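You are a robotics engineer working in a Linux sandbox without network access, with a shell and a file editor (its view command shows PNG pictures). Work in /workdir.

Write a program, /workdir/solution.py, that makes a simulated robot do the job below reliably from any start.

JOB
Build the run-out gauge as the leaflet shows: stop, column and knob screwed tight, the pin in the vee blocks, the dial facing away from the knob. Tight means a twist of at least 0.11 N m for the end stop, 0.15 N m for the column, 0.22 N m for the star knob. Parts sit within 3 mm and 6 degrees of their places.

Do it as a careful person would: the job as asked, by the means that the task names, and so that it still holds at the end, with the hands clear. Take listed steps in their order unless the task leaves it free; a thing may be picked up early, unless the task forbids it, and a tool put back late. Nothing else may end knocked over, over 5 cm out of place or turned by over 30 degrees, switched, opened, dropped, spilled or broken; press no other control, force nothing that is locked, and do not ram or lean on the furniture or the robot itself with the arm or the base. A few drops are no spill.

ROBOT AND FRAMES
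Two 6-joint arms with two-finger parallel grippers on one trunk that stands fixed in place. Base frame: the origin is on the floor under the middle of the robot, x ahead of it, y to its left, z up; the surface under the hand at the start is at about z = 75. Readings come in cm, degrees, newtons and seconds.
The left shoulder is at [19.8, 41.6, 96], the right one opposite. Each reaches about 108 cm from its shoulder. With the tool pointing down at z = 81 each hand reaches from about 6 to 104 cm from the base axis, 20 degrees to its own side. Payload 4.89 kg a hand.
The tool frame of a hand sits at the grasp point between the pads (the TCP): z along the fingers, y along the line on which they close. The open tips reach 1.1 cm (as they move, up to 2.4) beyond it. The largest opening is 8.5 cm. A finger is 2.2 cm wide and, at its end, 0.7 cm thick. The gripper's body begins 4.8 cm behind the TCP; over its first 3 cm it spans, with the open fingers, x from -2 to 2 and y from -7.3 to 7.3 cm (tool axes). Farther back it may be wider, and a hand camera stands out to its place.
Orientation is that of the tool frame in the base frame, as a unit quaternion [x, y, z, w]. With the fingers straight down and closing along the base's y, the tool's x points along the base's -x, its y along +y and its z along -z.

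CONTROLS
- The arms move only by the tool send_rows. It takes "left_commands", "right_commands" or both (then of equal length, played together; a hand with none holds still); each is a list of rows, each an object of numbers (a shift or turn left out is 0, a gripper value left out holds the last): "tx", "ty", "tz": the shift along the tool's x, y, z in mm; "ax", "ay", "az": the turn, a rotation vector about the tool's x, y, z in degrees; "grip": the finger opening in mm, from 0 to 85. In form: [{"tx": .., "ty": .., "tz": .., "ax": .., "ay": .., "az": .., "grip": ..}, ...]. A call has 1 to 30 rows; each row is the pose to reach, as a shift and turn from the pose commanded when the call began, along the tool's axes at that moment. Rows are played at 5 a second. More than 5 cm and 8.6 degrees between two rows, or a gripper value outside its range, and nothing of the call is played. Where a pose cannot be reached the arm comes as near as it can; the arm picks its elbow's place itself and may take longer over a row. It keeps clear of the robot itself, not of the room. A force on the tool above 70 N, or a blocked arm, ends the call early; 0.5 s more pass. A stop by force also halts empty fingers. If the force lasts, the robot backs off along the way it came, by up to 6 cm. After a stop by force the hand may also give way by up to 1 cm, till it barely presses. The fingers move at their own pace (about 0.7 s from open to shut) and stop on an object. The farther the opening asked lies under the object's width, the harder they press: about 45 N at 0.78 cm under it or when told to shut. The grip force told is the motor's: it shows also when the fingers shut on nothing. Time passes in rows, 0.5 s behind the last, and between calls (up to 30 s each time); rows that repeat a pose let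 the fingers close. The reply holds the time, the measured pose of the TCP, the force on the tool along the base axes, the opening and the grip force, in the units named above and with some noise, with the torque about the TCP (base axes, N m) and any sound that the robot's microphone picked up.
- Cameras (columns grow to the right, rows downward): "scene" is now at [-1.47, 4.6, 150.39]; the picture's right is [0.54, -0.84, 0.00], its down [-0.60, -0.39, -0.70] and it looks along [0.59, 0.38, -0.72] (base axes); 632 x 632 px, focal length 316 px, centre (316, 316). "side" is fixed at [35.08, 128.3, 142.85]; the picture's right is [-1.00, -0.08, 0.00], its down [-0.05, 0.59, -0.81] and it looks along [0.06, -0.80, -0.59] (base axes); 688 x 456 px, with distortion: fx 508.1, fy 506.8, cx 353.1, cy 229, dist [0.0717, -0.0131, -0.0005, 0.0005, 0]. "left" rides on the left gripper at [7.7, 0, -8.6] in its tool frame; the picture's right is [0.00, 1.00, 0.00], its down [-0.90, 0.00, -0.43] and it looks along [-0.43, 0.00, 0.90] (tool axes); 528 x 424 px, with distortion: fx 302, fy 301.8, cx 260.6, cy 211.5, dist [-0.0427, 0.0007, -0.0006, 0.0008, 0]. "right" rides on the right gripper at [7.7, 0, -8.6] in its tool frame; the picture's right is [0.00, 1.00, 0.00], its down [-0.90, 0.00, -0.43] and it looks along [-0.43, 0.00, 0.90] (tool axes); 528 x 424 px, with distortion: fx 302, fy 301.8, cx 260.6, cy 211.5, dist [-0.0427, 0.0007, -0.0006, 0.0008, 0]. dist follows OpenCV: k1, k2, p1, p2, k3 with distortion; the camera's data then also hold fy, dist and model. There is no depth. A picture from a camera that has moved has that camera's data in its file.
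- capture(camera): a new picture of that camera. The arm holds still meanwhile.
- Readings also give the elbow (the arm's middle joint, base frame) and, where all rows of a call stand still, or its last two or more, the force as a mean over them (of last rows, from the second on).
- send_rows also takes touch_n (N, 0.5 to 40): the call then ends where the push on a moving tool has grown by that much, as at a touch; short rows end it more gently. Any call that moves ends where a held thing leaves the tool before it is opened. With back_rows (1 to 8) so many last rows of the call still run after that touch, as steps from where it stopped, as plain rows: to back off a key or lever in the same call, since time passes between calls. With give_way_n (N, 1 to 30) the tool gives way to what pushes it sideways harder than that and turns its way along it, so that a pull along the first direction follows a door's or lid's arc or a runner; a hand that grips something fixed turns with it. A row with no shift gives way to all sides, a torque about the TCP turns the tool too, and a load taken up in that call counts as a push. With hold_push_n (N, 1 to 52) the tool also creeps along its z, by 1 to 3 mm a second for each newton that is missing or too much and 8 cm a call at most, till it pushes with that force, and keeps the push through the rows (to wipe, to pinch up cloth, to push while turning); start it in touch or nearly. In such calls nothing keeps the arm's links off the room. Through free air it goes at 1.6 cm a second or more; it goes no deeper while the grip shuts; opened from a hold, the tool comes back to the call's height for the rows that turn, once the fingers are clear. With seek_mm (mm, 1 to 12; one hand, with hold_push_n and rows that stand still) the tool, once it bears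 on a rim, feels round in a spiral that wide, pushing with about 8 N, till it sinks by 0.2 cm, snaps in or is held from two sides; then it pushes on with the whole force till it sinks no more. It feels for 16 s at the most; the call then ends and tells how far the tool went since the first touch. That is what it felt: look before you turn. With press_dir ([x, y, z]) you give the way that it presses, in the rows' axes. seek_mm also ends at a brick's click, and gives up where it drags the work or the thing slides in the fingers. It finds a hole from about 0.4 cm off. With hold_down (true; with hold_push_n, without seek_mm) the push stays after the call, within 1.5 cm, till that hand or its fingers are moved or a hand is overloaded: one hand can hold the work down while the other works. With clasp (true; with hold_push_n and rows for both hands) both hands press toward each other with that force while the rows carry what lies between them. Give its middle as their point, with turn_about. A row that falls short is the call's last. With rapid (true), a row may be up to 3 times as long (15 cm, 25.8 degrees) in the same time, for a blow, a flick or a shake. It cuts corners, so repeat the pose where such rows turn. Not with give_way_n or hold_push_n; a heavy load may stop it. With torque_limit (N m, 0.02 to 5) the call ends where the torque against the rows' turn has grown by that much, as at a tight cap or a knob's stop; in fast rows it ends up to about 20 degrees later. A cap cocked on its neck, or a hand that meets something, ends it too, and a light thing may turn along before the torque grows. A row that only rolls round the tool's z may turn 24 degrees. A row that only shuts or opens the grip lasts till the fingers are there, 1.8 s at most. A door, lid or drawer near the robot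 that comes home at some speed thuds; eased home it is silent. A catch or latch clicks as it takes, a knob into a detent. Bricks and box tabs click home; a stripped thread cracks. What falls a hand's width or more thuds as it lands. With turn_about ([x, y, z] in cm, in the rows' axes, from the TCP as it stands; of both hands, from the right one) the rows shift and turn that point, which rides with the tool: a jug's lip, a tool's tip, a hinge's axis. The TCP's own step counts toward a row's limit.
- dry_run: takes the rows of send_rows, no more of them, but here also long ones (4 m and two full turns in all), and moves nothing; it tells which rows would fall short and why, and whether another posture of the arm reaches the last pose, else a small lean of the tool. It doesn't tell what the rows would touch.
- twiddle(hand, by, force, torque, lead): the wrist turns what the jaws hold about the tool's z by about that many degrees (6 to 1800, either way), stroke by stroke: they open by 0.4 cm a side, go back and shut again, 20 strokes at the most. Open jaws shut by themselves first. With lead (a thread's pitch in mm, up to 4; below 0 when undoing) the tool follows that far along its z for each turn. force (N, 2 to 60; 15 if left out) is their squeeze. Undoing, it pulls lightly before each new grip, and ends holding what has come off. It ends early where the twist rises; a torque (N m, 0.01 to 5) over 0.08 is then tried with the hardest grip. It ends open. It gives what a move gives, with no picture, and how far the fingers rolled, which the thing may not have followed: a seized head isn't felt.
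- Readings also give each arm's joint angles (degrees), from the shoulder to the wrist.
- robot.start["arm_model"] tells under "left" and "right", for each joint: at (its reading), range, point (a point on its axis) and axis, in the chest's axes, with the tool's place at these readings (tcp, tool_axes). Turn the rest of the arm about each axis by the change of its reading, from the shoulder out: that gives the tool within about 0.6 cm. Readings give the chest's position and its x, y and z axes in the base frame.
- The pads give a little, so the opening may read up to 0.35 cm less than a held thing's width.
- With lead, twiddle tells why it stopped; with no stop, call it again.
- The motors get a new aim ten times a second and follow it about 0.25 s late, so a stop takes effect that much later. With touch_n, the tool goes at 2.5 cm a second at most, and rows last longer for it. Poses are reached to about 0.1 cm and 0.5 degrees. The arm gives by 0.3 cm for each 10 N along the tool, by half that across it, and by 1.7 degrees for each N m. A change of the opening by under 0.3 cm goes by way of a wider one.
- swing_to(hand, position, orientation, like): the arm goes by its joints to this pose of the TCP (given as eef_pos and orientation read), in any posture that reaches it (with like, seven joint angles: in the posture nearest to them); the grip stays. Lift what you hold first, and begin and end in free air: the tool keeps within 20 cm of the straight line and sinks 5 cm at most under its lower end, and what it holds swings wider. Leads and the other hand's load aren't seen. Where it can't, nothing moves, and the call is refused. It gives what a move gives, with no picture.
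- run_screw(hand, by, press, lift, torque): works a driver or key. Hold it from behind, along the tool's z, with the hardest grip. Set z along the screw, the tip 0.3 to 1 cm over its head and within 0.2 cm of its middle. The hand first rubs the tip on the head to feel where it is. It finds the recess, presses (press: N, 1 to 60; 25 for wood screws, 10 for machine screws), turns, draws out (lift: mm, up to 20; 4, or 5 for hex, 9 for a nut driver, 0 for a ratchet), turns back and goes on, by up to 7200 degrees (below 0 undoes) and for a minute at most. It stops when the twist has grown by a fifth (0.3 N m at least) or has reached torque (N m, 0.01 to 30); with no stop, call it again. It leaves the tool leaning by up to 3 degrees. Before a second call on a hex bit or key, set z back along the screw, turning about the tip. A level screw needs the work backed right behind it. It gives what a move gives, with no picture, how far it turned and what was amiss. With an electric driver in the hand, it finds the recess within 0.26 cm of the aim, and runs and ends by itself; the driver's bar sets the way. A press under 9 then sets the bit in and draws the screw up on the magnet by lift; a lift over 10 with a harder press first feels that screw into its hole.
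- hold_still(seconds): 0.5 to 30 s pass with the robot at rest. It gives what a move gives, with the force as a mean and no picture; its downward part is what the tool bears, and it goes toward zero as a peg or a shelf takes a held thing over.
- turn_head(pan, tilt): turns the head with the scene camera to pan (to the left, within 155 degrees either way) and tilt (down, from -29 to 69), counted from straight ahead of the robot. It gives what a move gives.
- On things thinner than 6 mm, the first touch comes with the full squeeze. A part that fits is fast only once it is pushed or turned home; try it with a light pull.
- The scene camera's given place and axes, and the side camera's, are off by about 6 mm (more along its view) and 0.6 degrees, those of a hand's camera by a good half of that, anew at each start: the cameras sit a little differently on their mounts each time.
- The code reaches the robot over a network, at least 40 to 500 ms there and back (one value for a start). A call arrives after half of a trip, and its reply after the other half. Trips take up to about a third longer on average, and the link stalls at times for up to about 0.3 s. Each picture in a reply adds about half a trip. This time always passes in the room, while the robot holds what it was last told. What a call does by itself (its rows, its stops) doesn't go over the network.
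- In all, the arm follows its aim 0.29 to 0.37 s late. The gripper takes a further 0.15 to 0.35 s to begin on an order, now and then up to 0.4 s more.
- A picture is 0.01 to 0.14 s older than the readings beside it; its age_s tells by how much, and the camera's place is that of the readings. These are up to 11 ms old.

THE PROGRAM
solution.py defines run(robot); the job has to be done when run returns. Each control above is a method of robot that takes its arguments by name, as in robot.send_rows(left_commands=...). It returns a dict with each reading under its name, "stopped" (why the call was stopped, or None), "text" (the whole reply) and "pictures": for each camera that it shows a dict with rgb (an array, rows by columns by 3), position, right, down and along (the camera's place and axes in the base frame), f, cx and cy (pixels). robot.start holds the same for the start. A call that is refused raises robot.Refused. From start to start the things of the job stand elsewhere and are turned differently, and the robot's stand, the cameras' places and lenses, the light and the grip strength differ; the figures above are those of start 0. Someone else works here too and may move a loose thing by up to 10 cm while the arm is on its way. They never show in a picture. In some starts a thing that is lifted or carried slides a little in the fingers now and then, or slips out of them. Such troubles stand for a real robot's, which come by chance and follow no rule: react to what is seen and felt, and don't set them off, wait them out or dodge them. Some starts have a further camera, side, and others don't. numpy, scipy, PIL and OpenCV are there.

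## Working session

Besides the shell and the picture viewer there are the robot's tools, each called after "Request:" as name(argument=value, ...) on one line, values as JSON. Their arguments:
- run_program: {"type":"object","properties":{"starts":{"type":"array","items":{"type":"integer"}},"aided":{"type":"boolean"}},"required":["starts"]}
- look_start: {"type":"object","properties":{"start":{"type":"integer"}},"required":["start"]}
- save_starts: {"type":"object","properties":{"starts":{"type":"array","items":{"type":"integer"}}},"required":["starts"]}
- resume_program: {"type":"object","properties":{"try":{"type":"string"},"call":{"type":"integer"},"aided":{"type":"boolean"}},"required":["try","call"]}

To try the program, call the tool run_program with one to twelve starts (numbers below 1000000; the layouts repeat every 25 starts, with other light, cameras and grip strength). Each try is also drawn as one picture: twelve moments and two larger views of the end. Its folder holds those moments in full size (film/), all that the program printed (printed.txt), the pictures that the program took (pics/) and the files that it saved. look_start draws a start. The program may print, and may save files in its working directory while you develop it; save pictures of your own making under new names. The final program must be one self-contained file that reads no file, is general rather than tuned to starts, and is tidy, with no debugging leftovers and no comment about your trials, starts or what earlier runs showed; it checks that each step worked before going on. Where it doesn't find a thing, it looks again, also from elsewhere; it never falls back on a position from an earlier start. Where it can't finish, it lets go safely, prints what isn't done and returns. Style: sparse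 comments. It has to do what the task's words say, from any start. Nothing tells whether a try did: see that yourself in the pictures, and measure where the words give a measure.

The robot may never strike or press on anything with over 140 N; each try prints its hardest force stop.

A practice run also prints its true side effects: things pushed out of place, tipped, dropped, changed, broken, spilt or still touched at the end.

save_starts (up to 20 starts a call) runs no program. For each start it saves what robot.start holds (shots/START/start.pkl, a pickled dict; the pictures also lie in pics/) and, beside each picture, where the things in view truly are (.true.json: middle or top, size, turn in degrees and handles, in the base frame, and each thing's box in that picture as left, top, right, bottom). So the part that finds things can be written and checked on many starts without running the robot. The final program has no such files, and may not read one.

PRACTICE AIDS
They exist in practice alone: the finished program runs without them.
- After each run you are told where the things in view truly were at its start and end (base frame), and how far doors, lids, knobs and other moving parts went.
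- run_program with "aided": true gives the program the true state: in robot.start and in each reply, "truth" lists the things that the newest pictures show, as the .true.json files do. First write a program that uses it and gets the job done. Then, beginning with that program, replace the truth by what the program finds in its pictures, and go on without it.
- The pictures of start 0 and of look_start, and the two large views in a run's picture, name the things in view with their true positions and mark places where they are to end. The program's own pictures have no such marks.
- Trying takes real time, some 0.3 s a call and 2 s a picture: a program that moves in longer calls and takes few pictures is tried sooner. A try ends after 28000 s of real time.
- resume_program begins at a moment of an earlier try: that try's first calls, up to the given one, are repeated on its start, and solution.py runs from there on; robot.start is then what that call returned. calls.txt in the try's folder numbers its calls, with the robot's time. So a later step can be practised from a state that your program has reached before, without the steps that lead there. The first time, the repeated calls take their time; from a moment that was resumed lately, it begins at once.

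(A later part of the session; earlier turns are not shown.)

```bash
cd /workdir && cat src/p7*.py
```

```text
# ---------------------------------------------------------------- choosing grasps

Plan = namedtuple('Plan', 'hand grip pick target')
SPARE, SLACKEN, STAND_OFF = 1.4, 1.0, 7.0


def grasps(part):
    """Each way to take a part where it lies, as (cost, grip, tool pose)."""
    for grip in part.grips:
        point = apply(part.pose, grip.point)
        depth = min(grip.depth, point[2] - min(part.shape.lowest(part.pose), point[2] - .4) - .12)
        for axis, tilt in product(grip.axes @ part.pose[:3, :3].T, (0, -15, 15, -30, 30, -45, 45, -60, 60)):
            if abs(axis[2]) < .2:
                z = rot(axis, tilt) @ unit(axis * axis[2] - Z)
                x = np.cross(axis, z)
                # A leaning finger goes in corner first.
                inset = depth / (abs(x[2]) + abs(z[2]))
                aside = np.sign(x[2]) * (1.1 - inset) * (tilt != 0)
                T = frame(point + aside * x + (inset - tip_reach(grip.width)) * z, np.c_[x, axis, z])
                yield grip.cost + 1.5 * (tilt != 0) + 1.5 * (x[2] < -.1), grip, T


def stand_off(part, tool):
    """Where the hand looks from, with its fingertips over the part's top."""
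    top = apply(part.pose, part.shape.corners)[:, 2].max()
    return raised(backed(tool, STAND_OFF), max(0, top + 4.5 - backed(tool, STAND_OFF)[2, 3]))


def crowding(room):
    return np.inf if room < .05 else 3 * max(0, 1 - room) ** 2


class Planner(Finder):
    def seats(self, part):
        seat = self.seat_of(part)
        return [(turn_between(S, np.eye(4)) / 90 if part.shape is DIAL else 0, seat @ S) for S in part.turns]

    def stopovers(self, part, rests):
        """Free places on the table, within easy reach of the hand that works on the base, as (cost, pose)."""
        spots = self.table_spots(2.5, 8)
        inside = abs(apply(inv(self.leaflet.pose), spots)[:, :2] - [0, -34]) < [34, 20]
        spots = spots[inside.all(1) & (spots[:, 2] == TABLE)]
        builder = min(self.hands, key=lambda hand: abs(level_gap(self.base.pose[:3, 3], hand.root) - 55))
        room = cKDTree(self.cloud(part)[:, :2]).query(spots[:, :2])[0] - part.shape.radius
        costs = (4 * ramp(room, 7, 2) + ramp(abs(level_gap(spots, builder.root) - 58), 12, 42) * 12
                 + level_gap(spots, part.pose[:3, 3]) / 25 + np.where(room < 1.5, np.inf, 0))
        chosen = []
        for k in costs.argsort():
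            if len(chosen) < 6 and np.isfinite(costs[k]) and all(level_gap(spots[k], spots[j]) > 6 for j in chosen):
                chosen.append(k)
        return [(costs[k], shifted(T, spots[k] - apply(T, part.shape.centre) * [1, 1, 0]))
                for k in chosen for rest in rests for T in (spin(a) @ rest for a in range(0, 360, 30))]

    def plan(self, part, targets, entry):
        """The handiest way to take a part to one of the (cost, pose) targets, or None."""
        others, own = self.cloud(part), apply(part.pose, part.shape.cloud)
        everything = np.r_[others, own]
        options = []
        for hand, (cost, grip, pick) in product(self.hands, list(grasps(part))):
            cost += strain(hand.side, pick) + 2 * hand.parked + 2 * (not hand.calibrated)
            if np.isfinite(cost):
                options.append((cost + turn_between(hand.pose, pick) / 100, hand, grip, pick))
        best, plan = np.inf, None
        for cost, hand, grip, pick in sorted(options, key=lambda o: o[0]):
            if cost > best:
                break
            opening, start = grip.width + SPARE, stand_off(part, pick)
            cost += crowding(min(clearance(hand.side, T, opening, others) for T in straight(start, pick, 2.5) + [start]))
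            if cost >= best or gripper(opening).gap_to(apply(inv(pick), own)) < .1:
                continue
            grasp = inv(pick) @ part.pose
            extra, target = self.placing(hand, pick, grip, grasp, targets, entry, others, best - cost)
            if cost + extra < best and (distance(hand.pose, start) < 2 or self.way(hand, start, opening)):
                best, plan = cost + extra, Plan(hand, grip, pick, target)
        return plan

    def placing(self, hand, pick, grip, grasp, targets, entry, cloud, budget=np.inf):
        """The cost and pose of the best target for a part held this way."""
        roll, to_tool, options = joints(hand.side, pick)[5], inv(grasp), []
        for cost, target in targets:
            tool = target @ to_tool
            if tool[2, 2] < -.45 and np.isfinite(cost := cost + strain(hand.side, tool)):
                options.append((cost + abs(joints(hand.side, tool)[5] - roll) / 200, target, tool))
        best = np.inf, None
        for cost, target, tool in sorted(options, key=lambda o: o[0]):
            if cost > min(best[0], budget):
                break
            poses = raised(tool, .3), raised(tool, entry + 2.5), backed(tool, STAND_OFF / 2), backed(tool, STAND_OFF)
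            cost += crowding(min(clearance(hand.side, T, grip.width + SLACKEN, cloud) for T in poses))
            if cost < best[0]:
                best = cost, target
        return best

    def choose(self, part):
        """A plan, and whether it ends at the seat; if not, it ends where the part is easier to take."""
        plan = self.plan(part, self.seats(part), part.entry)
        if plan:
            return plan, True
        for rest in part.rests[:2]:
            plan = self.plan(part, self.stopovers(part, [rest]), 0)
            if plan:
                return plan, False
        raise Trouble(f'the {part.name} cannot be reached')


# ---------------------------------------------------------------- building

class Fitter(Planner):
    def build(self):
        self.survey()
        for part in self.parts:
            self.fit_part(part)
        self.review()
        for hand in self.hands:
            self.park(hand)

    def review(self):
        centre = apply(self.base.pose, [0, -1, 7])
        views = [self.look_anyhow(centre, 26, turn, elevation=40, lean=8, of=self.base) for turn in (-90, -30, 30, 90)]

    def fit_part(self, part):
        for _ in range(10):
            try:
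                if part.pose is None or part.last_seen is not None:
                    self.hunt(part)
                if not self.on_seat(part):
                    self.bring(part)
                if self.on_seat(part):
                    self.finish(part)
                    part.fitted = True
                    print(f'The {part.name} is in place.')
                    return
            except Trouble as trouble:
                print(f'With the {part.name}: {trouble}.')
                self.let_go()
        raise Trouble(f'the {part.name} could not be fitted')

    def on_seat(self, part):
        """Whether a part is in its place, but for being screwed down or turned."""
        seat, centre = self.seat_of(part), part.shape.centre
        offset = apply(part.pose, centre) - apply(seat, centre)
        tolerance = 16 if part.shape in (PIN, DIAL) else 10 if len(part.turns) > 2 else 4
        return (norm(offset[:2]) < .3 and abs(offset[2]) < .3 + (part.thread.start if part.thread else 0)
                and min(turn_between(part.pose, seat @ S) for S in part.turns) < tolerance)

    def bring(self, part):
        plan, to_seat = self.pick(part)
        hand = plan.hand
        if not to_seat:
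            return self.set_down(hand, plan.target)
        self.insert(hand, inv(self.seat_of(part)) @ plan.target)
        part.pose = self.settled(part, hand.pose @ hand.grasp)
        if not (part.thread and self.on_axis(hand, part)):
            self.release(hand, part.pose)

    def settled(self, part, pose):
        """How a part that has gone into its place at this pose comes to rest."""
        seat = self.seat_of(part)
        rest = min((seat @ S for S in part.turns), key=lambda T: turn_between(T, pose))
        return raised(rest, part.thread.start if part.thread else 0)

    def approach(self, part, choose):
        """Brings a hand over a part and looks at it, till the plan holds for what is seen."""
        seen = False
        for _ in range(6):
            plan, *rest = choose(part)
            hand, start = plan.hand, stand_off(part, plan.pick)
            if not hand.calibrated:
                self.calibrate(hand)
            if seen and distance(hand.pose, start) < 1.5 and turn_between(hand.pose, start) < 20:
                hand.follow(straight(hand.pose, start, 1.5), plan.grip.width + SPARE)
                return plan, *rest
            self.go(hand, start, plan.grip.width + SPARE)
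            view = self.look(hand)
            seen = self.recognise(part, [view])
            if not seen:
                part.last_seen = part.pose[:3, 3]
                raise Trouble('it is no longer where it was')
        raise Trouble('no grasp could be settled on')

    def take(self, part, plan):
        hand = plan.hand
        if hand.line(backed(plan.pick, .5), .5, touch_n=8):
            hand.line(stand_off(part, plan.pick))
            raise Trouble('the fingers met something')
        hand.settle(plan.pick, .06)
        hand.set_opening(0)
        if not hand.holds(plan.grip):
            hand.set_opening(plan.grip.width + SPARE + .6)
            hand.line(stand_off(part, plan.pick))
            raise Trouble('the grasp failed')
        grasp = inv(hand.pose) @ part.pose
        hand.part, hand.grip, hand.grasp = part, plan.grip, shifted(grasp, -apply(grasp, plan.grip.point) * Y)

    def pick(self, part):
        plan, to_seat = self.approach(part, self.choose)
        self.take(part, plan)
        cloud, start = self.cloud(part), plan.hand.pose
        lifts = [raised(start, h) for h in np.arange(2, 9, .5) if in_range(joints(plan.hand.side, raised(start, h)))]
        clear = [T for T in lifts if part.shape.gap_to(apply(inv(T @ plan.hand.grasp), cloud)) > 1.5]
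        stopped = plan.hand.line(clear[0] if clear else lifts[-1], .6)
        if stopped:
            raise Trouble(stopped)
        return plan, to_seat

    def check_load(self, hand, view):
        """Measures how the part sits in the fingers now."""
        part, tool = hand.part, view.tool
        if not hand.holds(hand.grip):
            raise Trouble('it is no longer held right')
        sights, pivot, down = self.sights([view], part), apply(hand.grasp, hand.grip.point), -tool[2, :3]
        found = []
        for sag in (0, .3, .6, 1):
            start = shifted(hand.grasp, sag * down * [1, 0, 1])

            def slid(x):
                return about(pivot, nudge([x[0], 0, x[1], 0, x[2], 0])) @ start

            grasp = slid(fit(lambda x: [(*sights[0], part.shape, tool @ slid(x))], [.04, .1, 1], (5, 3, 2, 2)))
            found.append((rate(sights, part.shape, part.tint, tool @ grasp)[0] - .05 * sag, grasp))
        score, grasp = best_of(found)
        if score > rate(sights, part.shape, part.tint, tool @ hand.grasp)[0] + .12:
            hand.grasp = grasp

    def check_base(self, hand, view):
        """Whether the base is still where it was; if not, it is found anew."""
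        sights = self.sights([view], self.base)
        if exposure(sights, BASE, self.base.pose) < .3:
            return True
        pose = refine(sights, BASE, self.base.pose, sigma=(.3, .3, 2))
        score, new_score = (rate(sights, BASE, 'green', T, least_seen=.05)[0] for T in (self.base.pose, pose))
        if new_score > score + .08:
            self.move_base(pose)
        if max(score, new_score) > SEEN:
            return True
        centre = self.base.pose[:3, 3]
        views = [self.look_at(hand, centre, 32, yaw=heading(centre - hand.root) + turn, lean=14, of=self.base)
                 for turn in (35, -35)]
        views = [view for view in views if view]
        sights = [(view, view.depths([self.leaflet, self.holder])) for view in views]
        score, pose = best_of(search(sights, BASE, 'green', self.base.headings(np.eye(4)), disc(centre, 12, .5), .5, 4))
        if score < SEEN:
            raise Trouble('the base was not found again')
        self.move_base(pose)
        return False

    def insert(self, hand, turn):
        """Lowers the held part into its place, feeling for the way in where it catches."""
        part = hand.part
        rest, allowed = (part.thread.start, .3) if part.thread else (0, .45)

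        def goal():
            return raised(self.seat_of(part) @ turn @ inv(hand.grasp), rest)

        for _ in range(3):
            self.go(hand, raised(goal(), part.entry - rest + 2.3))
            view = self.look(hand)
            self.check_load(hand, view)
            if not self.check_base(hand, view):
                continue
            if part.mate:
                mate = part.mate[0]
                mate.pose = refine(self.sights([view], mate), mate.shape, mate.pose, sigma=(.05, .05, 1))
            hand.settle(raised(goal(), part.entry - rest + .4))
            for _ in range(4):
                self.lower(hand, raised(goal(), -.35))
                before = hand.pose[2, 3] - goal()[2, 3]
                if before < (.2 if part.thread else allowed):
                    return
                hand.send([{}] * 3, hold_push_n=8, seek_mm=4, press_dir=(-hand.pose[2, :3]).tolist())
                short = hand.pose[2, 3] - goal()[2, 3]
                if short < .2 or short > before - .15:
                    break
            if short < allowed:
                return
            stopped = hand.line(raised(hand.pose, part.entry - rest - short + 1), .4)
            if stopped:
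                raise Trouble(stopped)
        raise Trouble('it would not go in')

    def lower(self, hand, goal):
        """Goes straight down to the goal's height, or till something bears."""
        hand.line(raised(hand.pose, min(goal[2, 3] - hand.pose[2, 3], 0)), .13, touch_n=3.5)
        if not hand.holds(hand.grip):
            raise Trouble('it is no longer held right')

    def set_down(self, hand, target):
        self.go(hand, raised(target @ inv(hand.grasp), 2))
        self.check_load(hand, self.look(hand))
        hand.settle(raised(target @ inv(hand.grasp), .6), .1)
        self.lower(hand, raised(target @ inv(hand.grasp), -1))
        self.release(hand, target)

    def release(self, hand, target):
        """Opens the fingers, backs off and looks whether the part has stayed."""
        part = hand.part
        part.pose = shifted(target, (hand.pose @ hand.grasp - target)[:3, 3] * [1, 1, 0])
        hand.set_opening(hand.grip.width + SLACKEN)
        hand.part = None
        self.withdraw(hand, part)

    def withdraw(self, hand, part):
        hand.follow(straight(hand.pose, backed(hand.pose, 2), .5) + straight(backed(hand.pose, 2), stand_off(part, hand.pose), 1.5))
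        if not self.recognise(part, [self.look(hand)], .5):
            part.last_seen = part.pose[:3, 3]
            raise Trouble('it did not stay where it was put')

    def finish(self, part):
        if part.thread:
            self.screw(part)
        if part.shape is DIAL:
            self.face_dial(part)

    def on_axis(self, hand, part):
        return (angle_between(hand.pose[:3, 2], -Z) < 1.5
                and level_gap(hand.pose[:3, 3], self.seat_of(part)[:3, 3]) < .15)

    def screw(self, part):
        """Turns a part down till the wrist feels the twist. A weak grip slips first, so the last goes ask less."""
        hand = next((hand for hand in self.hands if hand.part is part), None) or self.grip_from_above(part)
        thread, seat = part.thread, self.seat_of(part)
        hand.part, part.pose = None, raised(seat, thread.start / 2)
        goes = int(thread.start * 10 / thread.lead / 2.9) + 1
        for torque in [1.6 * thread.needed] * goes + [1.25 * thread.needed] * 2:
            stopped = self.rig.call('twiddle', hand=hand.side, by=1800, lead=thread.lead, torque=torque)['stopped']
            if stopped:
                break
        tight = 'rose to the torque' in (stopped or '')
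        part.pose = seat if tight else part.pose
        hand.set_opening(hand.grip.width + SPARE)
        self.withdraw(hand, part)
        if not tight:
            raise Trouble(stopped or 'it did not get tight')

    def grip_from_above(self, part):
        def upright(part):
            seat, options = self.seat_of(part), []
            part.pose = shifted(part.pose, (seat - part.pose)[:3, 3] * [1, 1, 0])
            for hand, (cost, grip, pick) in product(self.hands, list(grasps(part))):
                if grip is part.grips[0] and pick[2, 2] < -.99:
                    cost = strain(hand.side, pick) + 2 * hand.parked + turn_between(hand.pose, pick) / 100
                    options.append((cost + crowding(clearance(hand.side, pick, grip.width + SPARE, self.cloud(part))),
                                    Plan(hand, grip, pick, None)))
            cost, plan = min(options, key=lambda o: o[0])
            if np.isinf(cost):
                raise Trouble('it cannot be taken from above')
            return plan,

        plan, = self.approach(part, upright)
        self.take(part, plan)
        return plan.hand

    def face_dial(self, dial):
        """Turns the dial in its bush, held by its face and back, till it faces away from the knob."""
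        def error():
            return wrap(heading(self.seat_of(dial)[:3, 2]) - heading(dial.pose[:3, 2]))

        def stroke(dial):
            stem, cloud, options = apply(dial.pose, .8 * Z), self.cloud(dial), []
            for hand, (cost, grip, pick), share in product(self.hands, list(grasps(dial)), (1, .5, .25)):
                if grip is dial.grips[2] and np.isfinite(strain(hand.side, pick)):
                    poses = [about(stem, spin(a)) @ pick for a in np.linspace(0, share * error(), 7)]
                    cost += max(strain(hand.side, T) for T in poses) + 2 * hand.parked + 2 / share
                    if np.isfinite(cost) and abs(np.diff([joints(hand.side, T)[5] for T in poses])).max() < 90:
                        poses += [stand_off(dial, pick), stand_off(dial, poses[-1])]
                        cost += crowding(min(clearance(hand.side, T, grip.width + SPARE, cloud) for T in poses))
                        options.append((cost, Plan(hand, grip, pick, None), share * error()))
            cost, *choice = min(options, key=lambda o: o[0], default=[np.inf])
            if np.isinf(cost):
                raise Trouble('it cannot be turned')
            return choice

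        for _ in range(6):
            if abs(error()) < 2.5:
                return
            plan, angle = self.approach(dial, stroke)
            self.take(dial, plan)
            hand, stem = plan.hand, apply(dial.pose, .8 * Z)
            poses = [about(stem, spin(a)) @ plan.pick for a in np.linspace(0, angle, int(abs(angle) / 4) + 2)]
            stopped = hand.follow(poses)
            if stopped:
                raise Trouble(stopped)
            hand.settle(poses[-1], .08)
            self.release(hand, about(stem, spin(angle)) @ dial.pose)
        raise Trouble('it does not face away from the knob')

    def let_go(self):
        """Leaves both hands empty, setting down what they still hold."""
        for hand in self.hands:
            part = hand.part
            if part and hand.gap > .35:
                try:
                    part.pose = hand.pose @ hand.grasp
                    _, target = self.placing(hand, hand.pose, hand.grip, hand.grasp, self.stopovers(part, part.rests), 0, self.cloud(part))
                    if target is not None:
                        self.set_down(hand, target)
                except Trouble as trouble:
                    print(f'Setting down the {part.name}: {trouble}.')
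            if hand.part:
                if hand.gap > .3:
                    hand.line(raised(hand.pose, TABLE - hand.pose[2, 3]), .2, touch_n=4)
                    hand.set_opening(hand.gap + SPARE)
                hand.part, part.pose, part.last_seen = None, None, hand.pose[:3, 3]
                hand.line(backed(hand.pose, STAND_OFF))


def run(robot):
    fitter = Fitter(robot)
    try:
        fitter.build()
    except Trouble as trouble:
        print(f'Stopped: {trouble}.')
    left = [part.name for part in fitter.parts if not part.fitted]
    print('Not done: ' + ', '.join(left) if left else 'The gauge is built.')
```

```bash
cd /workdir && cat dev/debug.py dev/lib.py dev/show.py dev/ed.py dev/t_plan.py dev/found.py build.py; ls runs; ls start0/pics shots | head -60
```

```text
# ---- development logging
import pickle, time, traceback
np.set_printoptions(suppress=True, precision=2, linewidth=200)
_log = open('log.txt', 'w'); _S = {'n': 0, 'rig': None, 'f': None, 'calls': 0, 'cpu': time.process_time()}
def log(*a):
    t = _S['rig'].now.get('t', 0) if _S['rig'] else 0
    print('%4d %6.0f' % (_S['calls'], t), *a, file=_log, flush=True)
def _p(T):
    return None if T is None else '(%.2f %.2f %.2f y%.1f t%.1f)' % (*T[:3, 3], heading(T[:3, 0]), angle_between(T[:3, 2], Z))
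def _wrap(cls, name, before=None, after=None):
    old = getattr(cls, name)
    def new(self, *a, **k):
        c = before(self, *a, **k) if before else None
        r = old(self, *a, **k)
        if after: after(self, c, r, *a, **k)
        return r
    setattr(cls, name, new)
def _truth(name, near):
    L = [t for t in _S.get('truth', []) if t['name'].endswith(name)]
    if not L or near is None: return ''
    t = min(L, key=lambda t: norm(np.subtract(t['centre'], near)))
    return 'TRUE c%s z%s y%.0f t%.0f d%s' % (t['centre'], t['foot_top_z'], t['yaw'], t['tilt'], near - t['centre'])
def _call(self, c, r, control, **k):
    _S['rig'] = self; _S['calls'] += 1
    if control == 'capture': _S['truth'] = r.get('truth', [])
    opts = {a: (np.round(b, 2).tolist() if a == 'press_dir' else b) for a, b in k.items() if 'commands' not in a}
    if r.get('stopped') or control == 'twiddle' or any(a in k for a in ('touch_n', 'seek_mm', 'torque_limit', 'hold_push_n')):
        s = k.get('hand') or ('left' if 'left_commands' in k else 'right')
        log('   ', control, opts, '|', (r.get('stopped') or '').split('; the comm')[0].replace('the force on the tool changed by as much as was asked', 'TOUCH').replace(' hand)', ')').replace('stopped in ', ''), '| pos', r[s + '_eef_pos'], 'F', r[s + '_ft_force'], 'M', r[s + '_moment'], 'gap', r[s + '_finger_gap'])
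        if control == 'twiddle' or 'seek_mm' in k: log('      TEXT', ' '.join(l for l in r['text'].split('\n') if not l.startswith(('left_', 'right_', 'chest', 'head', 't:', 'truth', 'stopped', 'left joints', 'right joints')))[:300])
    elif 'sound' in r.get('text', '').lower() or 'thud' in r.get('text', '').lower():
        log('    SOUND', [l for l in r['text'].split('\n') if 'ound' in l or 'thud' in l][:2])
_wrap(Rig, 'call', None, _call)
def _look(self, c, v, hand):
    _S['n'] += 1; v.n = _S['n']
    pic = dict(v.picture); pic['rgb'] = cv2.imencode('.png', pic['rgb'])[1]
    pickle.dump((pic, v.tool, v.gap, hand.mount, [(t.name, t.pose, getattr(t, 'fitted', 0)) for t in [self.base, self.holder, self.leaflet] + self.parts],
                 _S.get('truth'), v.table, hand.side, hand.part and hand.part.name, self.edges), open('v%03d.pkl' % v.n, 'wb'))
    log('  view', v.n, hand.side, _p(v.tool))
_wrap(Bench, 'look', None, _look)
def _near(self, c, r, thing, views, radius):
    sc, T = r
    log('  nearby', thing.name, 'r', radius, 'score %.2f %.2f' % (sc, 0 if T is None else rate(self.sights(views, thing), thing.shape, thing.tint, T, least_seen=.15)[0]), _p(c), '->', _p(T), _truth(thing.name, None if T is None else apply(T, thing.shape.centre)))
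_wrap(Finder, 'nearby', lambda s, t, *a: t.pose, _near)
_wrap(Finder, 'sweep', None, lambda s, c, r, thing, views, *a: log('  sweep', thing.name, [getattr(v, 'n', 0) for v in views], '%.2f' % r[0], _p(r[1])))
_wrap(Finder, 'over_seat', None, lambda s, c, r, thing, views: log('  over_seat', thing.name, '%.2f' % r[0], _p(r[1])))
_wrap(Finder, 'inspect', None, lambda s, c, r, thing, point, rests: log('  inspect', thing.name, point, bool(r), _p(thing.pose)))
_wrap(Fitter, 'check_base', None, lambda s, c, r, hand, view: log('  base score %.2f' % rate(s.sights([view], s.base), BASE, 'green', s.base.pose, least_seen=.05)[0], 'exposure %.2f' % exposure(s.sights([view], s.base), BASE, s.base.pose), r))
_wrap(Finder, 'calibrate', None, lambda s, c, r, hand: log('CAL', hand.side, len(r), hand.mount[:3, 3], rotvec(hand.mount[:3, :3]), _p(s.base.pose)))
_wrap(Finder, 'survey', None, lambda s, c, r: [log('FOUND', t.name, _p(t.pose)) for t in [s.base, s.holder, s.leaflet] + s.parts])
_wrap(Finder, 'move_base', lambda s, T: log('  base', _p(s.base.pose), '->', _p(T)))
_wrap(Fitter, 'fit_part', lambda s, p: log('==== PART', p.name, _p(p.pose), 'seat', _p(s.seat_of(p)), 'cpu %.0f' % (time.process_time() - _S['cpu'])))
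def _choose(s, c, r, part):
    pl = r[0]
    log('  plan', pl.hand.side, 'grip', [g is pl.grip for g in part.grips].index(True), 'tilt %.0f' % angle_between(pl.pick[:3, 2], -Z), _p(pl.pick), 'seat' if r[1] else 'STOPOVER', _p(pl.target))
_wrap(Planner, 'choose', None, _choose)
_wrap(Fitter, 'take', None, lambda s, c, r, part, plan: log('  took', part.name, 'gap %.2f' % plan.hand.gap, 'F', plan.hand.reading('ft_force'), 'grip', plan.hand.reading('gripper_force')))
def _load(s, c, r, hand, view, *a):
    d = inv(c) @ hand.grasp
    log('  load', apply(hand.grasp, hand.grip.point) - apply(c, hand.grip.point), 'turn %.1f' % turn_between(c, hand.grasp), 'gap %.2f' % hand.gap,
        'score %.2f' % rate(s.sights([view], hand.part), hand.part.shape, hand.part.tint, view.tool @ hand.grasp)[0],
        _truth(hand.part.name, apply(view.tool @ hand.grasp, hand.part.shape.centre)))
_wrap(Fitter, 'check_load', lambda s, h, *a: h.grasp, _load)
_wrap(Fitter, 'lower', None, lambda s, c, r, hand, goal: log('  lowered', _p(hand.pose @ hand.grasp), 'over goal %.2f' % (hand.pose[2, 3] - goal[2, 3])))
_wrap(Fitter, 'insert', None, lambda s, c, r, hand, turn: log('  inserted', _p(hand.pose @ hand.grasp), 'seat', _p(s.seat_of(hand.part))))
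_print = print
def print(*a, **k):
    if 'file' in k or 'ot done' in a[0] or 'is built' in a[0]: _print(*a, **k)
    if 'file' not in k: log('>>>', *a)
_run = run
def run(robot):
    try: _run(robot)
    except Exception:
        log(traceback.format_exc()); _print('EXCEPTION', traceback.format_exc()[-200:])
    log('END cpu %.0f' % (time.process_time() - _S['cpu']))
import glob,pickle,time,sys,json
sys.path[:0]=['/workdir','/workdir/dev']
for _p in sorted(glob.glob('/workdir/src/p*.py')): exec(compile(open(_p).read(),_p,'exec'))
from tools_truth import truth
from vw import sheet
np.set_printoptions(suppress=True,precision=2,linewidth=160)
def lv(f,mount=np.eye(4)):
    d=pickle.load(open(f,'rb'))
    if d[0]['rgb'].ndim<3: d[0]['rgb']=cv2.imdecode(d[0]['rgb'],1)
    v=View(*d[:3],d[3] if len(d)>3 else mount)
    if len(d)>4: v.things,v.truth,v.table,v.side,v.held,v.edges=d[4:10]
    return v
def bench_at(v):
    class R: start={}
    f=Fitter(R); f.edges=v.edges
    for t,(n,P,fit_) in zip([f.base,f.holder,f.leaflet]+f.parts,v.things): t.pose=P; t.fitted=fit_
    return f
def overlay(v,items,scale=2,crop=None,flip=True):
    im=cv2.resize(v.rgb.astype(np.uint8),None,fx=scale,fy=scale,interpolation=cv2.INTER_CUBIC); D=v.depths([]); A=[]
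    for shape,T in items:
        i,uv,n=v.outline(shape,T,D); A.append(uv)
        for p in (uv+.5)*scale-.5: cv2.circle(im,(int(round(p[0])),int(round(p[1]))),1 if scale>3 else 0,(255,0,255),-1)
    if crop and len(np.vstack(A)):
        A=np.vstack(A); lo=np.maximum((A.min(0)-crop)*scale,0).astype(int); hi=((A.max(0)+crop)*scale).astype(int); im=im[lo[1]:hi[1],lo[0]:hi[0]]
    return np.ascontiguousarray(im[::-1,::-1]) if flip and v.tool is not None else im
def tpose(t):
    T=slide(*t['centre'][:2],t['yaw'],t['foot_top_z'][0])
    if t['name']=='dial indicator': T=T@frame([0,1.75,0])
    if t['name']=='setting pin': T=T@frame([0,0,.6],rot(X,90))
    return T
def yaw(T): return heading(T[:3,0])
# show.py RUN n n n ... [-z] : views with overlays of the believed poses
exec(open('/workdir/dev/lib.py').read())
run_=sys.argv[1]; ns=[int(a) for a in sys.argv[2:] if a[0]!='-']; ims=[]
for n in ns:
    v=lv(glob.glob(f'/workdir/runs/*{run_}/v{n:03d}.pkl')[0]); f=bench_at(v)
    z='-z' in sys.argv; k=3 if z else 1 if len(ns)>4 else 2
    im=overlay(v,[] if '-r' in sys.argv else [(t.shape,t.pose) for t in f.known(f.leaflet)],k,flip=False)
    if z: im=im[90*k:350*k,130*k:390*k]
    im=np.ascontiguousarray(im[::-1,::-1]); cv2.putText(im,str(n),(5,20),0,.7,(255,255,0),2); ims.append(im)
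c=min(len(ims),3 if len(ns)>4 else 2)
while len(ims)%c: ims.append(0*ims[0])
cv2.imwrite('/workdir/pics/show.png',np.vstack([np.hstack(ims[i:i+c]) for i in range(0,len(ims),c)])[...,::-1])
def sub(path, old, new):
    s=open(path).read(); assert s.count(old)==1,(path,old,s.count(old)); open(path,'w').write(s.replace(old,new))
def between(path,a,b,new):
    s=open(path).read(); i=s.index(a); j=s.index(b,i) if b else len(s); open(path,'w').write(s[:i]+new+s[j:])
G,K,V,P,H,B,F,T=['/workdir/src/'+n+'.py' for n in 'p0_geometry p1_kinematics p2_vision p3_parts p4_hand p5_bench p6_finder p7_fitter'.split()]
exec(open('/workdir/dev/lib.py').read())
class R: start={}
class FH(Hand):
    pose=None; gap=8.5
for s in map(int,sys.argv[1:]):
    TL=truth(s)
    for x in glob.glob(f'runs/*_start{s}/truth.pkl'):
        for t in pickle.load(open(x,'rb')):
            if not any(o['name']==t['name'] and norm(np.subtract(o['centre'],t['centre']))<1 for o in TL): TL.append(t)
    if not any(t['name']=='leaflet' for t in TL): print(s,'no leaflet'); continue
    f=Fitter(R); t0=time.time(); f.hands=[FH(f.rig,h) for h in SIDES]
    for h in f.hands: h.pose=MIRROR[h.side]@PARKED@MIRROR[h.side]; h.parked=True; h.calibrated=True
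    for th,n in ((f.base,'gauge base'),(f.holder,'parts holder'),(f.leaflet,'leaflet')): th.pose=[tpose(t) for t in TL if t['name']==n][0]
    L=f.leaflet.pose; f.edges=[(-L[:3,1],-L[:3,1]@L[:3,3]+50),(L[:3,0],L[:3,0]@L[:3,3]+43)]
    for t in TL:
        p=next((p for p in f.parts if p.name==t['name'] and p.pose is None),None)
        if p: p.pose=slide(*t['centre'][:2],t['yaw']+90,75)@p.rests[0]@np.eye(4) if False else tpose(t)
        if p and p.shape is PIN: p.pose=p.pose@spin(90)
    out=[]; h=f.hands_for(apply(L,[0,-30,0]))[0]
    def trav(h,T,op=None):
        w=f.way(h,T,op)
        if w is None: return False
        for o in f.hands:
            if o is not h and not o.parked:
                P=MIRROR[o.side]@PARKED@MIRROR[o.side]
                if f.way(o,P) is None: out.append('NOPARK')
                o.pose=P; o.parked=True
        h.pose=T; h.parked=False
        if op: h.gap=op
        return True
    f.travel=trav; f.look=lambda h:True
    keep=[(t,t.pose) for t in f.known(f.leaflet)]
    for t,_ in keep: t.pose=None
    for k,(x,y) in enumerate(SURVEY):
        if not f.look_at(h,apply(L,[x,y,0]),38,yaw=heading(L[:3,1])-x/2*(y>-30),lean=8): out.append('NOVIEW%d'%k)
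    for t,P in keep: t.pose=P
    for k,(y,turn,el) in enumerate(ROUND_THE_BASE):
        B=f.base.pose
        if not f.look_at(h,apply(B,[0,y,DECK]),20,yaw=heading(B[:3,3]-h.root)+turn,elevation=el,of=f.base): out.append('NOCAL%d'%k)
    tilt=lambda T:round(angle_between(T[:3,2],-Z))
    for p in f.parts:
        n=p.name.split()[0 if p.name[:2] in('th','ve','di') else -1]
        if p.pose is None: p.pose=f.seat_of(p); continue
        for k in range(3):
            try: plan,seat=f.choose(p)
            except Trouble as e: out.append(n+':NOPLAN'); p.pose=f.seat_of(p); break
            h=plan.hand; G=inv(plan.pick)@p.pose; tool=plan.target@inv(G)
            if not trav(h,stand_off(p,plan.pick),plan.grip.width+SPARE): out.append(n+':NOWAY1')
            h.pose=raised(plan.pick,6.5 if p.shape is ROD else 2); h.part,h.grasp,h.gap=p,G,plan.grip.width
            if not trav(h,raised(tool,(p.entry if seat else 0)+2.3)): out.append(n+':NOWAY2')
            h.part=None; p.pose=plan.target; h.pose=stand_off(p,tool)
            gi=[i for i,g in enumerate(p.grips) if g is plan.grip][0]
            if tilt(plan.pick) or tilt(tool) or not seat or gi: out.append('%s:%s%s g%d %d>%d'%(n,h.side[0],'' if seat else ' RELAY',gi,tilt(plan.pick),tilt(tool))+(' turn%d'%turn_between(plan.target,f.seat_of(p)) if p.shape is DIAL and seat else ''))
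            if seat: break
    print(s,' | '.join(out),'%.0fs'%(time.time()-t0),flush=True)
# compare FOUND lines with the truth
exec(open('/workdir/dev/lib.py').read())
import re
for d in sorted(glob.glob(f'/workdir/runs/{sys.argv[1]}_start*')):
    s=int(d.split('start')[1]); TL=truth(s%25); out=[]
    for l in open(d+'/log.txt'):
        m=re.search(r'FOUND (.*) (None|\((\S+) (\S+) (\S+) y(\S+))',l)
        if not m: continue
        n=m[1]; c=[t for t in TL if t['name'].endswith(n)]
        if m[2]=='None': out.append(n+':None'); continue
        if not c: continue
        p=np.array([float(m[3]),float(m[4])]); t=min(c,key=lambda t:norm(tpose(t)[:2,3]-p)); e=norm(tpose(t)[:2,3]-p)
        per={'base':360,'vee block':180,'gauge arm':360,'dial indicator':360,'column':60,'star knob':60,'parts holder':360}.get(n)
        a=wrap(float(m[6])-t['yaw'],per) if per else 0
        if e>.25 or abs(a)>4: out.append('%s:%.1f/%.0f'%(n,e,a))
    print(s,out)
import sys,glob
parts=sorted(glob.glob('/workdir/src/p*.py'))
src=''.join(open(p).read() for p in parts)
for extra in sys.argv[1:]: src+='\n\n'+open(extra).read()
open('/workdir/solution.py','w').write(src)
print(len(src.split('\n')),'lines')
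003_start5
004_start1
005_start5
006_start5
007_start5
008_start5
009_start5
010_start0
010_start1
010_start2
010_start4
011_start0
011_start18
011_start24
011_start3
011_start7
011_start8
012_start0
012_start1
012_start2
012_start4
012_start5
012_start7
013_start0
013_start1
013_start2
013_start4
013_start5
013_start7
014_start0
014_start1
014_start2
014_start3
014_start4
014_start5
014_start6
014_start7
shots:
0
1
10
11
12
13
14
15
16
17
18
19
2
20
21
22
23
24
3
4
5
6
7
8
9

start0/pics:
000_left.json
000_left.png
000_right.json
000_right.png
000_scene.json
000_scene.png
000_side.json
000_side.png
```

```bash
cd /workdir && awk '/==== PART dial/{f=1} f' runs/014_start4/log.txt | cut -c1-260 | head -70
```

```text
 404   1426 ==== PART dial indicator (28.07 17.66 75.00 y-57.8 t0.0) seat (35.62 46.60 87.55 y-95.5 t90.0) cpu 374
 404   1426   plan left grip 0 tilt 45 (28.72 18.07 77.47 y-147.8 t135.0) seat (34.31 47.30 87.55 y39.5 t90.0)
 407   1439   view 74 left (32.77 20.75 82.37 y-147.8 t134.8)
 407   1439   nearby dial indicator r 1.2 score 0.38 0.38 (28.07 17.66 75.00 y-57.8 t0.0) -> (28.13 17.69 75.00 y-71.4 t0.0) TRUE c[29.7, 18.5, 75.8] z[75.0, 76.6] y118 t90 d[-3.16 -1.34  0.  ]
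 407   1439   plan left grip 0 tilt 45 (28.86 17.94 77.47 y-161.4 t135.0) seat (34.31 47.30 87.55 y39.5 t90.0)
 409   1453     send_rows {'touch_n': 8} |  | pos [29.28, 18.16, 77.83] F [1.4, -0.5, 0.5] M [-0.01, -0.01, 0.0] gap 5.86
 413   1462   took dial indicator gap 4.33 F [-0.3  0.2  0.2] grip 35.7
 417   1473   view 75 left (35.79 45.34 94.32 y-50.1 t135.5)
 417   1473   load [0. 0. 0.] turn 0.0 gap 4.33 score 0.01 TRUE c[34.5, 46.5, 95.2] z[90.3, 100.1] y-140 t170 d[ 0.22  0.16 -3.37]
 417   1473   base score 0.42 exposure 0.19 True
 423   1494     send_rows {'touch_n': 3.5} |  | pos [35.88, 45.37, 88.57] F [0.3, -0.2, -1.2] M [-0.04, -0.01, -0.02] gap 4.33
 424   1496     send_rows {'touch_n': 3.5} | row 3 (left): TOUCH | pos [35.89, 45.36, 88.53] F [-0.4, -0.5, 0.3] M [0.01, 0.02, -0.02] gap 4.33
 424   1496   lowered (34.29 47.31 87.73 y39.5 t90.1) over goal 0.53
 424   1496   inserted (34.29 47.31 87.73 y39.5 t90.1) seat (35.64 46.59 87.55 y-95.5 t90.0)
 428   1504   view 76 left (38.90 41.42 94.96 y-50.2 t135.2)
 428   1504   nearby dial indicator r 0.5 score 0.00 0.00 (34.29 47.31 87.55 y39.5 t90.0) -> None 
 428   1504 >>> With the dial indicator: it did not stay where it was put.
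 431   1513   view 77 left (33.57 46.31 93.83 y-129.7 t177.5)
 434   1522   view 78 left (33.12 47.75 93.95 y150.6 t177.5)
 434   1522   sweep dial indicator [77, 78] 0.00 None
 434   1522   over_seat dial indicator 0.03 (34.05 46.29 89.65 y113.8 t90.0)
 434   1522   inspect dial indicator [34.29 47.31 87.55] False (34.29 47.31 87.55 y39.5 t90.0)
 437   1530   view 79 left (30.27 47.98 96.84 y176.5 t174.2)
 437   1530   sweep dial indicator [79] 0.47 (31.24 37.01 75.00 y-176.3 t0.0)
 440   1540   view 80 left (32.08 39.26 87.59 y-147.3 t172.4)
 443   1549   view 81 left (31.80 38.04 87.77 y132.4 t172.9)
 443   1549   sweep dial indicator [80, 81] 0.57 (31.30 36.98 75.00 y176.6 t0.0)
 443   1549   inspect dial indicator [31.14 38.68 75.8 ] True (31.30 36.98 75.00 y176.6 t0.0)
 443   1549   plan left grip 0 tilt 60 (31.23 35.81 77.19 y86.6 t120.0) seat (34.97 45.88 87.55 y-170.5 t90.0)
 446   1562   view 82 left (30.90 29.84 81.06 y86.7 t120.0)
 446   1562   nearby dial indicator r 1.2 score 0.61 0.61 (31.30 36.98 75.00 y176.6 t0.0) -> (31.28 36.92 75.00 y179.5 t0.0) TRUE c[32.6, 35.9, 75.8] z[75.0, 76.6] y50 t90 d[-1.3  2.7  0. ]
 446   1562   plan left grip 0 tilt 60 (31.27 35.76 77.19 y89.5 t120.0) seat (34.97 45.88 87.55 y-170.5 t90.0)
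 448   1573     send_rows {'touch_n': 8} |  | pos [31.25, 35.24, 77.38] F [0.2, 0.2, 0.2] M [-0.02, 0.0, -0.01] gap 5.84
 454   1586   took dial indicator gap 4.30 F [-1.   1.1  4.6] grip 35.5
 458   1598   view 83 left (34.62 48.16 94.52 y99.9 t150.3)
 458   1598   load [0. 0. 0.] turn 0.0 gap 4.30 score 0.02 TRUE c[36.0, 47.0, 94.5] z[89.8, 99.2] y9 t134 d[-1.16 -0.26 -2.77]
 458   1598   base score 0.68 exposure 0.42 True
 464   1618     send_rows {'touch_n': 3.5} |  | pos [34.58, 48.14, 88.85] F [0.3, 0.3, -0.2] M [0.04, 0.03, -0.01] gap 4.3
 465   1621     send_rows {'touch_n': 3.5} |  | pos [34.59, 48.12, 88.39] F [-1.1, 0.1, -0.5] M [0.02, 0.03, -0.01] gap 4.3
 465   1621   lowered (34.97 45.91 87.28 y-170.3 t90.2) over goal 0.08
 465   1621   inserted (34.97 45.91 87.28 y-170.3 t90.2) seat (35.66 46.65 87.55 y-95.5 t90.0)
 469   1628   view 84 left (33.95 51.55 94.81 y99.9 t150.1)
 469   1628   nearby dial indicator r 0.5 score 0.42 0.42 (34.97 45.91 87.55 y-170.5 t90.0) -> (34.71 46.23 87.55 y-171.8 t90.0) TRUE c[36.0, 46.6, 88.2] z[83.4, 93.1] y16 t135 d[-1.4   0.42 -2.33]
 469   1628   plan left grip 2 tilt 0 (34.60 47.02 90.06 y-171.8 t180.0) seat (35.37 46.11 87.55 y-140.5 t90.0)
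 472   1637   view 85 left (34.66 47.05 97.23 y-171.9 t179.7)
 472   1637   nearby dial indicator r 1.2 score 0.21 0.21 (34.71 46.23 87.55 y-171.8 t90.0) -> (34.97 47.72 87.55 y13.4 t90.0) TRUE c[36.0, 46.6, 88.2] z[83.4, 93.1] y16 t135 d[-0.84  0.34 -2.33]
 472   1637   plan left grip 2 tilt 0 (35.16 46.94 90.06 y-166.6 t180.0) seat (34.73 47.52 87.55 y9.5 t90.0)
 474   1646     send_rows {'touch_n': 8} |  | pos [35.26, 46.8, 90.52] F [1.1, 0.1, -0.2] M [-0.02, 0.05, 0.03] gap 3.06
 479   1657   took dial indicator gap 1.58 F [-1.2 -0.2 -0.1] grip 35.8
 483   1664   view 86 left (34.77 46.81 96.03 y-170.4 t179.7)
 483   1664   load [0. 0. 0.] turn 0.0 gap 1.58 score 0.02 TRUE c[35.5, 46.9, 94.3] z[89.5, 99.1] y11 t135 d[-0.74 -0.08 -2.43]
 483   1664   base score 0.31 exposure 0.50 True
 486   1678     send_rows {'touch_n': 3.5} |  | pos [34.8, 46.72, 90.35] F [-0.5, 0.0, -1.3] M [0.01, 0.0, 0.03] gap 1.58
 487   1681     send_rows {'touch_n': 3.5} | row 5 (left): TOUCH | pos [34.93, 46.79, 90.03] F [-0.6, 0.6, -0.2] M [0.03, -0.02, -0.02] gap 1.58
 487   1681   lowered (34.80 47.59 87.55 y9.2 t90.0) over goal 0.35
 487   1681   inserted (34.80 47.59 87.55 y9.2 t90.0) seat (35.67 46.63 87.55 y-95.5 t90.0)
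 491   1688   view 87 left (34.99 46.61 97.00 y-170.8 t179.6)
 491   1688   nearby dial indicator r 0.5 score 0.19 0.19 (34.80 47.59 87.55 y9.5 t90.0) -> (34.66 47.59 87.55 y18.7 t90.0) TRUE c[35.7, 46.6, 88.2] z[83.4, 93.1] y16 t135 d[-0.79  0.23 -2.33]
 494   1696   view 88 left (34.87 46.86 96.97 y-160.8 t179.7)
 494   1696   nearby dial indicator r 1.2 score 0.25 0.25 (34.66 47.59 87.55 y18.7 t90.0) -> (34.82 47.32 87.55 y10.0 t90.0) TRUE c[35.7, 46.6, 88.2] z[83.4, 93.1] y16 t135 d[-0.74 -0.07 -2.33]
 496   1706     send_rows {'touch_n': 8} |  | pos [34.92, 46.57, 90.56] F [0.5, -0.2, 1.9] M [0.01, 0.0, 0.0] gap 3.01
 498   1710   took dial indicator gap 1.59 F [0.2 0.2 0.8] grip 35.3
 503   1725   view 89 left (34.88 46.50 97.05 y84.6 t179.6)
 503   1725   nearby dial indicator r 0.5 score 0.25 0.25 (35.74 46.45 87.55 y-95.5 t90.0) -> (35.29 46.30 87.55 y-95.4 t90.0) TRUE c[34.5, 45.7, 88.2] z[83.4, 93.0] y-89 t133 d[-0.    0.68 -2.33]
 503   1725 >>> The dial indicator is in place.
 506   1732   view 90 left (37.39 56.44 94.74 y97.8 t142.5)
 509   1738   view 91 left (32.62 50.95 96.52 y142.9 t152.4)
 512   1745   view 92 left (32.62 41.85 96.29 y-142.4 t152.6)
 515   1752   view 93 left (40.07 36.74 94.76 y-82.0 t142.4)
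 516   1760 >>> The gauge is built.
```

```bash
cd /workdir && awk '/==== PART dial/{f=1} f' runs/014_start2/log.txt | cut -c1-260 | head -40; echo; grep -n "knob" runs/014_start5/log.txt | cut -c1-200 | head -20
```

```text
 619   2117 ==== PART dial indicator (63.01 -2.30 75.00 y-87.2 t0.0) seat (78.53 7.59 87.43 y64.6 t90.0) cpu 410
 619   2117   plan right grip 0 tilt 30 (63.32 -2.29 77.59 y-177.2 t150.0) seat (79.40 8.03 87.43 y-10.4 t90.0)
 622   2127   view 112 right (66.80 -2.02 83.44 y-177.0 t150.0)
 622   2127   nearby dial indicator r 1.2 score 0.53 0.53 (63.01 -2.30 75.00 y-87.2 t0.0) -> (63.06 -2.22 75.00 y-89.9 t0.0) TRUE c[61.4, -2.2, 75.8] z[75.0, 76.6] y-90 t90 d[-0.02 -0.02  0.  ]
 622   2127   plan right grip 0 tilt 30 (63.37 -2.22 77.59 y-179.9 t150.0) seat (79.40 8.03 87.43 y-10.4 t90.0)
 624   2137     send_rows {'touch_n': 8} |  | pos [63.61, -2.28, 77.98] F [0.4, 0.6, 0.0] M [0.0, 0.0, 0.0] gap 5.84
 626   2143   took dial indicator gap 4.37 F [-0.3  0.  -0.5] grip 24.8
 630   2154   view 113 right (78.78 5.40 93.80 y-99.5 t120.2)
 630   2154   load [0. 0. 0.] turn 0.0 gap 4.37 score 0.04 TRUE c[79.1, 7.2, 91.8] z[87.3, 96.4] y-10 t0 d[ 0.02  0.03 -0.05]
 630   2154   base score 0.07 exposure 0.09 True
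 632   2166     send_rows {'touch_n': 3.5} |  | pos [79.03, 5.29, 88.08] F [-0.3, 0.3, -0.9] M [0.0, 0.01, -0.03] gap 4.37
 633   2169     send_rows {'touch_n': 3.5} | row 5 (right): TOUCH | pos [78.97, 5.3, 87.69] F [-0.2, 0.0, -0.1] M [0.03, 0.02, -0.01] gap 4.37
 633   2169   lowered (79.45 7.93 87.34 y-10.5 t90.4) over goal 0.24
 633   2169   inserted (79.45 7.93 87.34 y-10.5 t90.4) seat (78.58 7.50 87.43 y64.6 t90.0)
 637   2177   view 114 right (77.89 -0.67 94.75 y-99.9 t119.6)
 637   2177   nearby dial indicator r 0.5 score 0.06 0.06 (79.45 7.93 87.43 y-10.4 t90.0) -> (78.98 7.58 87.43 y14.6 t90.0) TRUE c[79.3, 7.2, 85.7] z[81.2, 90.3] y-10 t0 d[-0.12 -0.4   0.06]
 637   2177 >>> With the dial indicator: it did not stay where it was put.
 640   2186   view 115 right (79.20 6.91 93.86 y-105.8 t177.4)
 643   2193   view 116 right (78.18 8.21 93.76 y174.3 t177.6)
 643   2193   sweep dial indicator [115, 116] 0.00 None
 643   2193   over_seat dial indicator 0.20 (79.12 6.32 87.43 y166.2 t90.0)
 643   2193   inspect dial indicator [79.45  7.93 87.43] False (79.45 7.93 87.43 y-10.4 t90.0)
 646   2201   view 117 right (75.01 5.52 96.89 y-145.0 t174.5)
 646   2201   sweep dial indicator [117] 0.00 None
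 649   2210   view 118 right (77.19 8.86 96.89 y-144.6 t174.5)
 649   2210   sweep dial indicator [118] 0.00 None
 652   2218   view 119 right (79.38 5.32 96.85 y-147.2 t174.6)
 652   2218   sweep dial indicator [119] 0.11 (82.72 12.48 77.50 y51.3 t0.0)
 658   2250   view 120 left (72.20 13.38 96.91 y156.9 t174.4)
 658   2250   sweep dial indicator [120] 0.00 None
 661   2258   view 121 left (76.92 6.03 96.80 y153.0 t174.4)
 661   2258   sweep dial indicator [121] 0.00 None
 664   2266   view 122 left (70.37 10.26 96.90 y153.7 t174.7)
 664   2266   sweep dial indicator [122] 0.00 None
 667   2275   view 123 left (82.79 11.52 94.34 y157.9 t174.5)
 667   2275   sweep dial indicator [123] 0.00 None
 670   2284   view 124 left (79.93 0.28 94.79 y120.6 t175.2)
 670   2284   sweep dial indicator [124] 0.16 (82.81 10.96 77.50 y-58.1 t0.0)
 673   2294   view 125 left (80.47 9.71 93.83 y-163.1 t177.4)
 676   2301   view 126 left (81.00 11.09 93.79 y117.3 t177.6)

38:  62    141   sweep star knob [1] 0.15 (63.42 56.72 75.00 y30.3 t0.0)
39:  62    141   sweep star knob [2] 0.24 (47.56 24.54 75.00 y-10.8 t0.0)
42:  69    188   sweep star knob [19, 20] 0.12 (47.73 24.36 75.00 y38.9 t0.0)
43:  69    188   inspect star knob [47.56 24.54 76.35] False None
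44:  69    188   sweep star knob [2] 0.15 (46.05 -14.86 75.00 y12.6 t0.0)
47:  77    210   sweep star knob [21, 22] 0.07 (46.01 -19.55 75.00 y16.5 t0.0)
48:  77    210   inspect star knob [ 46.05 -14.86  76.35] False None
49:  77    210   sweep star knob [2] 0.14 (41.73 17.63 75.00 y42.7 t0.0)
50:  77    210   sweep star knob [3] 0.18 (41.71 16.52 75.00 y40.0 t0.0)
53:  83    222   sweep star knob [23, 24] 0.11 (41.71 17.09 75.00 y41.8 t0.0)
54:  83    222   inspect star knob [41.71 16.52 76.35] False None
55:  83    222   sweep star knob [3] 0.14 (53.37 -6.71 75.00 y48.7 t0.0)
56:  83    222   sweep star knob [4] 0.20 (45.83 -29.08 75.00 y40.7 t0.0)
59:  89    232   sweep star knob [25, 26] 0.11 (45.21 -29.62 75.00 y39.1 t0.0)
60:  89    232   inspect star knob [ 45.83 -29.08  76.35] False None
61:  89    232   sweep star knob [4] 0.00 None
62:  89    232   sweep star knob [5] 0.15 (54.76 -5.35 75.00 y-11.7 t0.0)
63:  89    232   sweep star knob [6] 0.19 (67.93 56.51 75.00 y21.8 t0.0)
66:  96    251   sweep star knob [27, 28] 0.10 (68.00 56.95 75.00 y35.6 t0.0)
67:  96    251   inspect star knob [67.93 56.51 76.35] False None
```

```bash
cd /workdir && python3 dev/show.py 014_start4 74 75 76 82 && cp pics/show.png pics/a.png && python3 dev/show.py 014_start2 113 114 115 116 && cp pics/show.png pics/b.png && python3 dev/show.py 014_start5 4 25 26 3 && cp pics/show.png pics/c.png
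```

```text
(no output)
```

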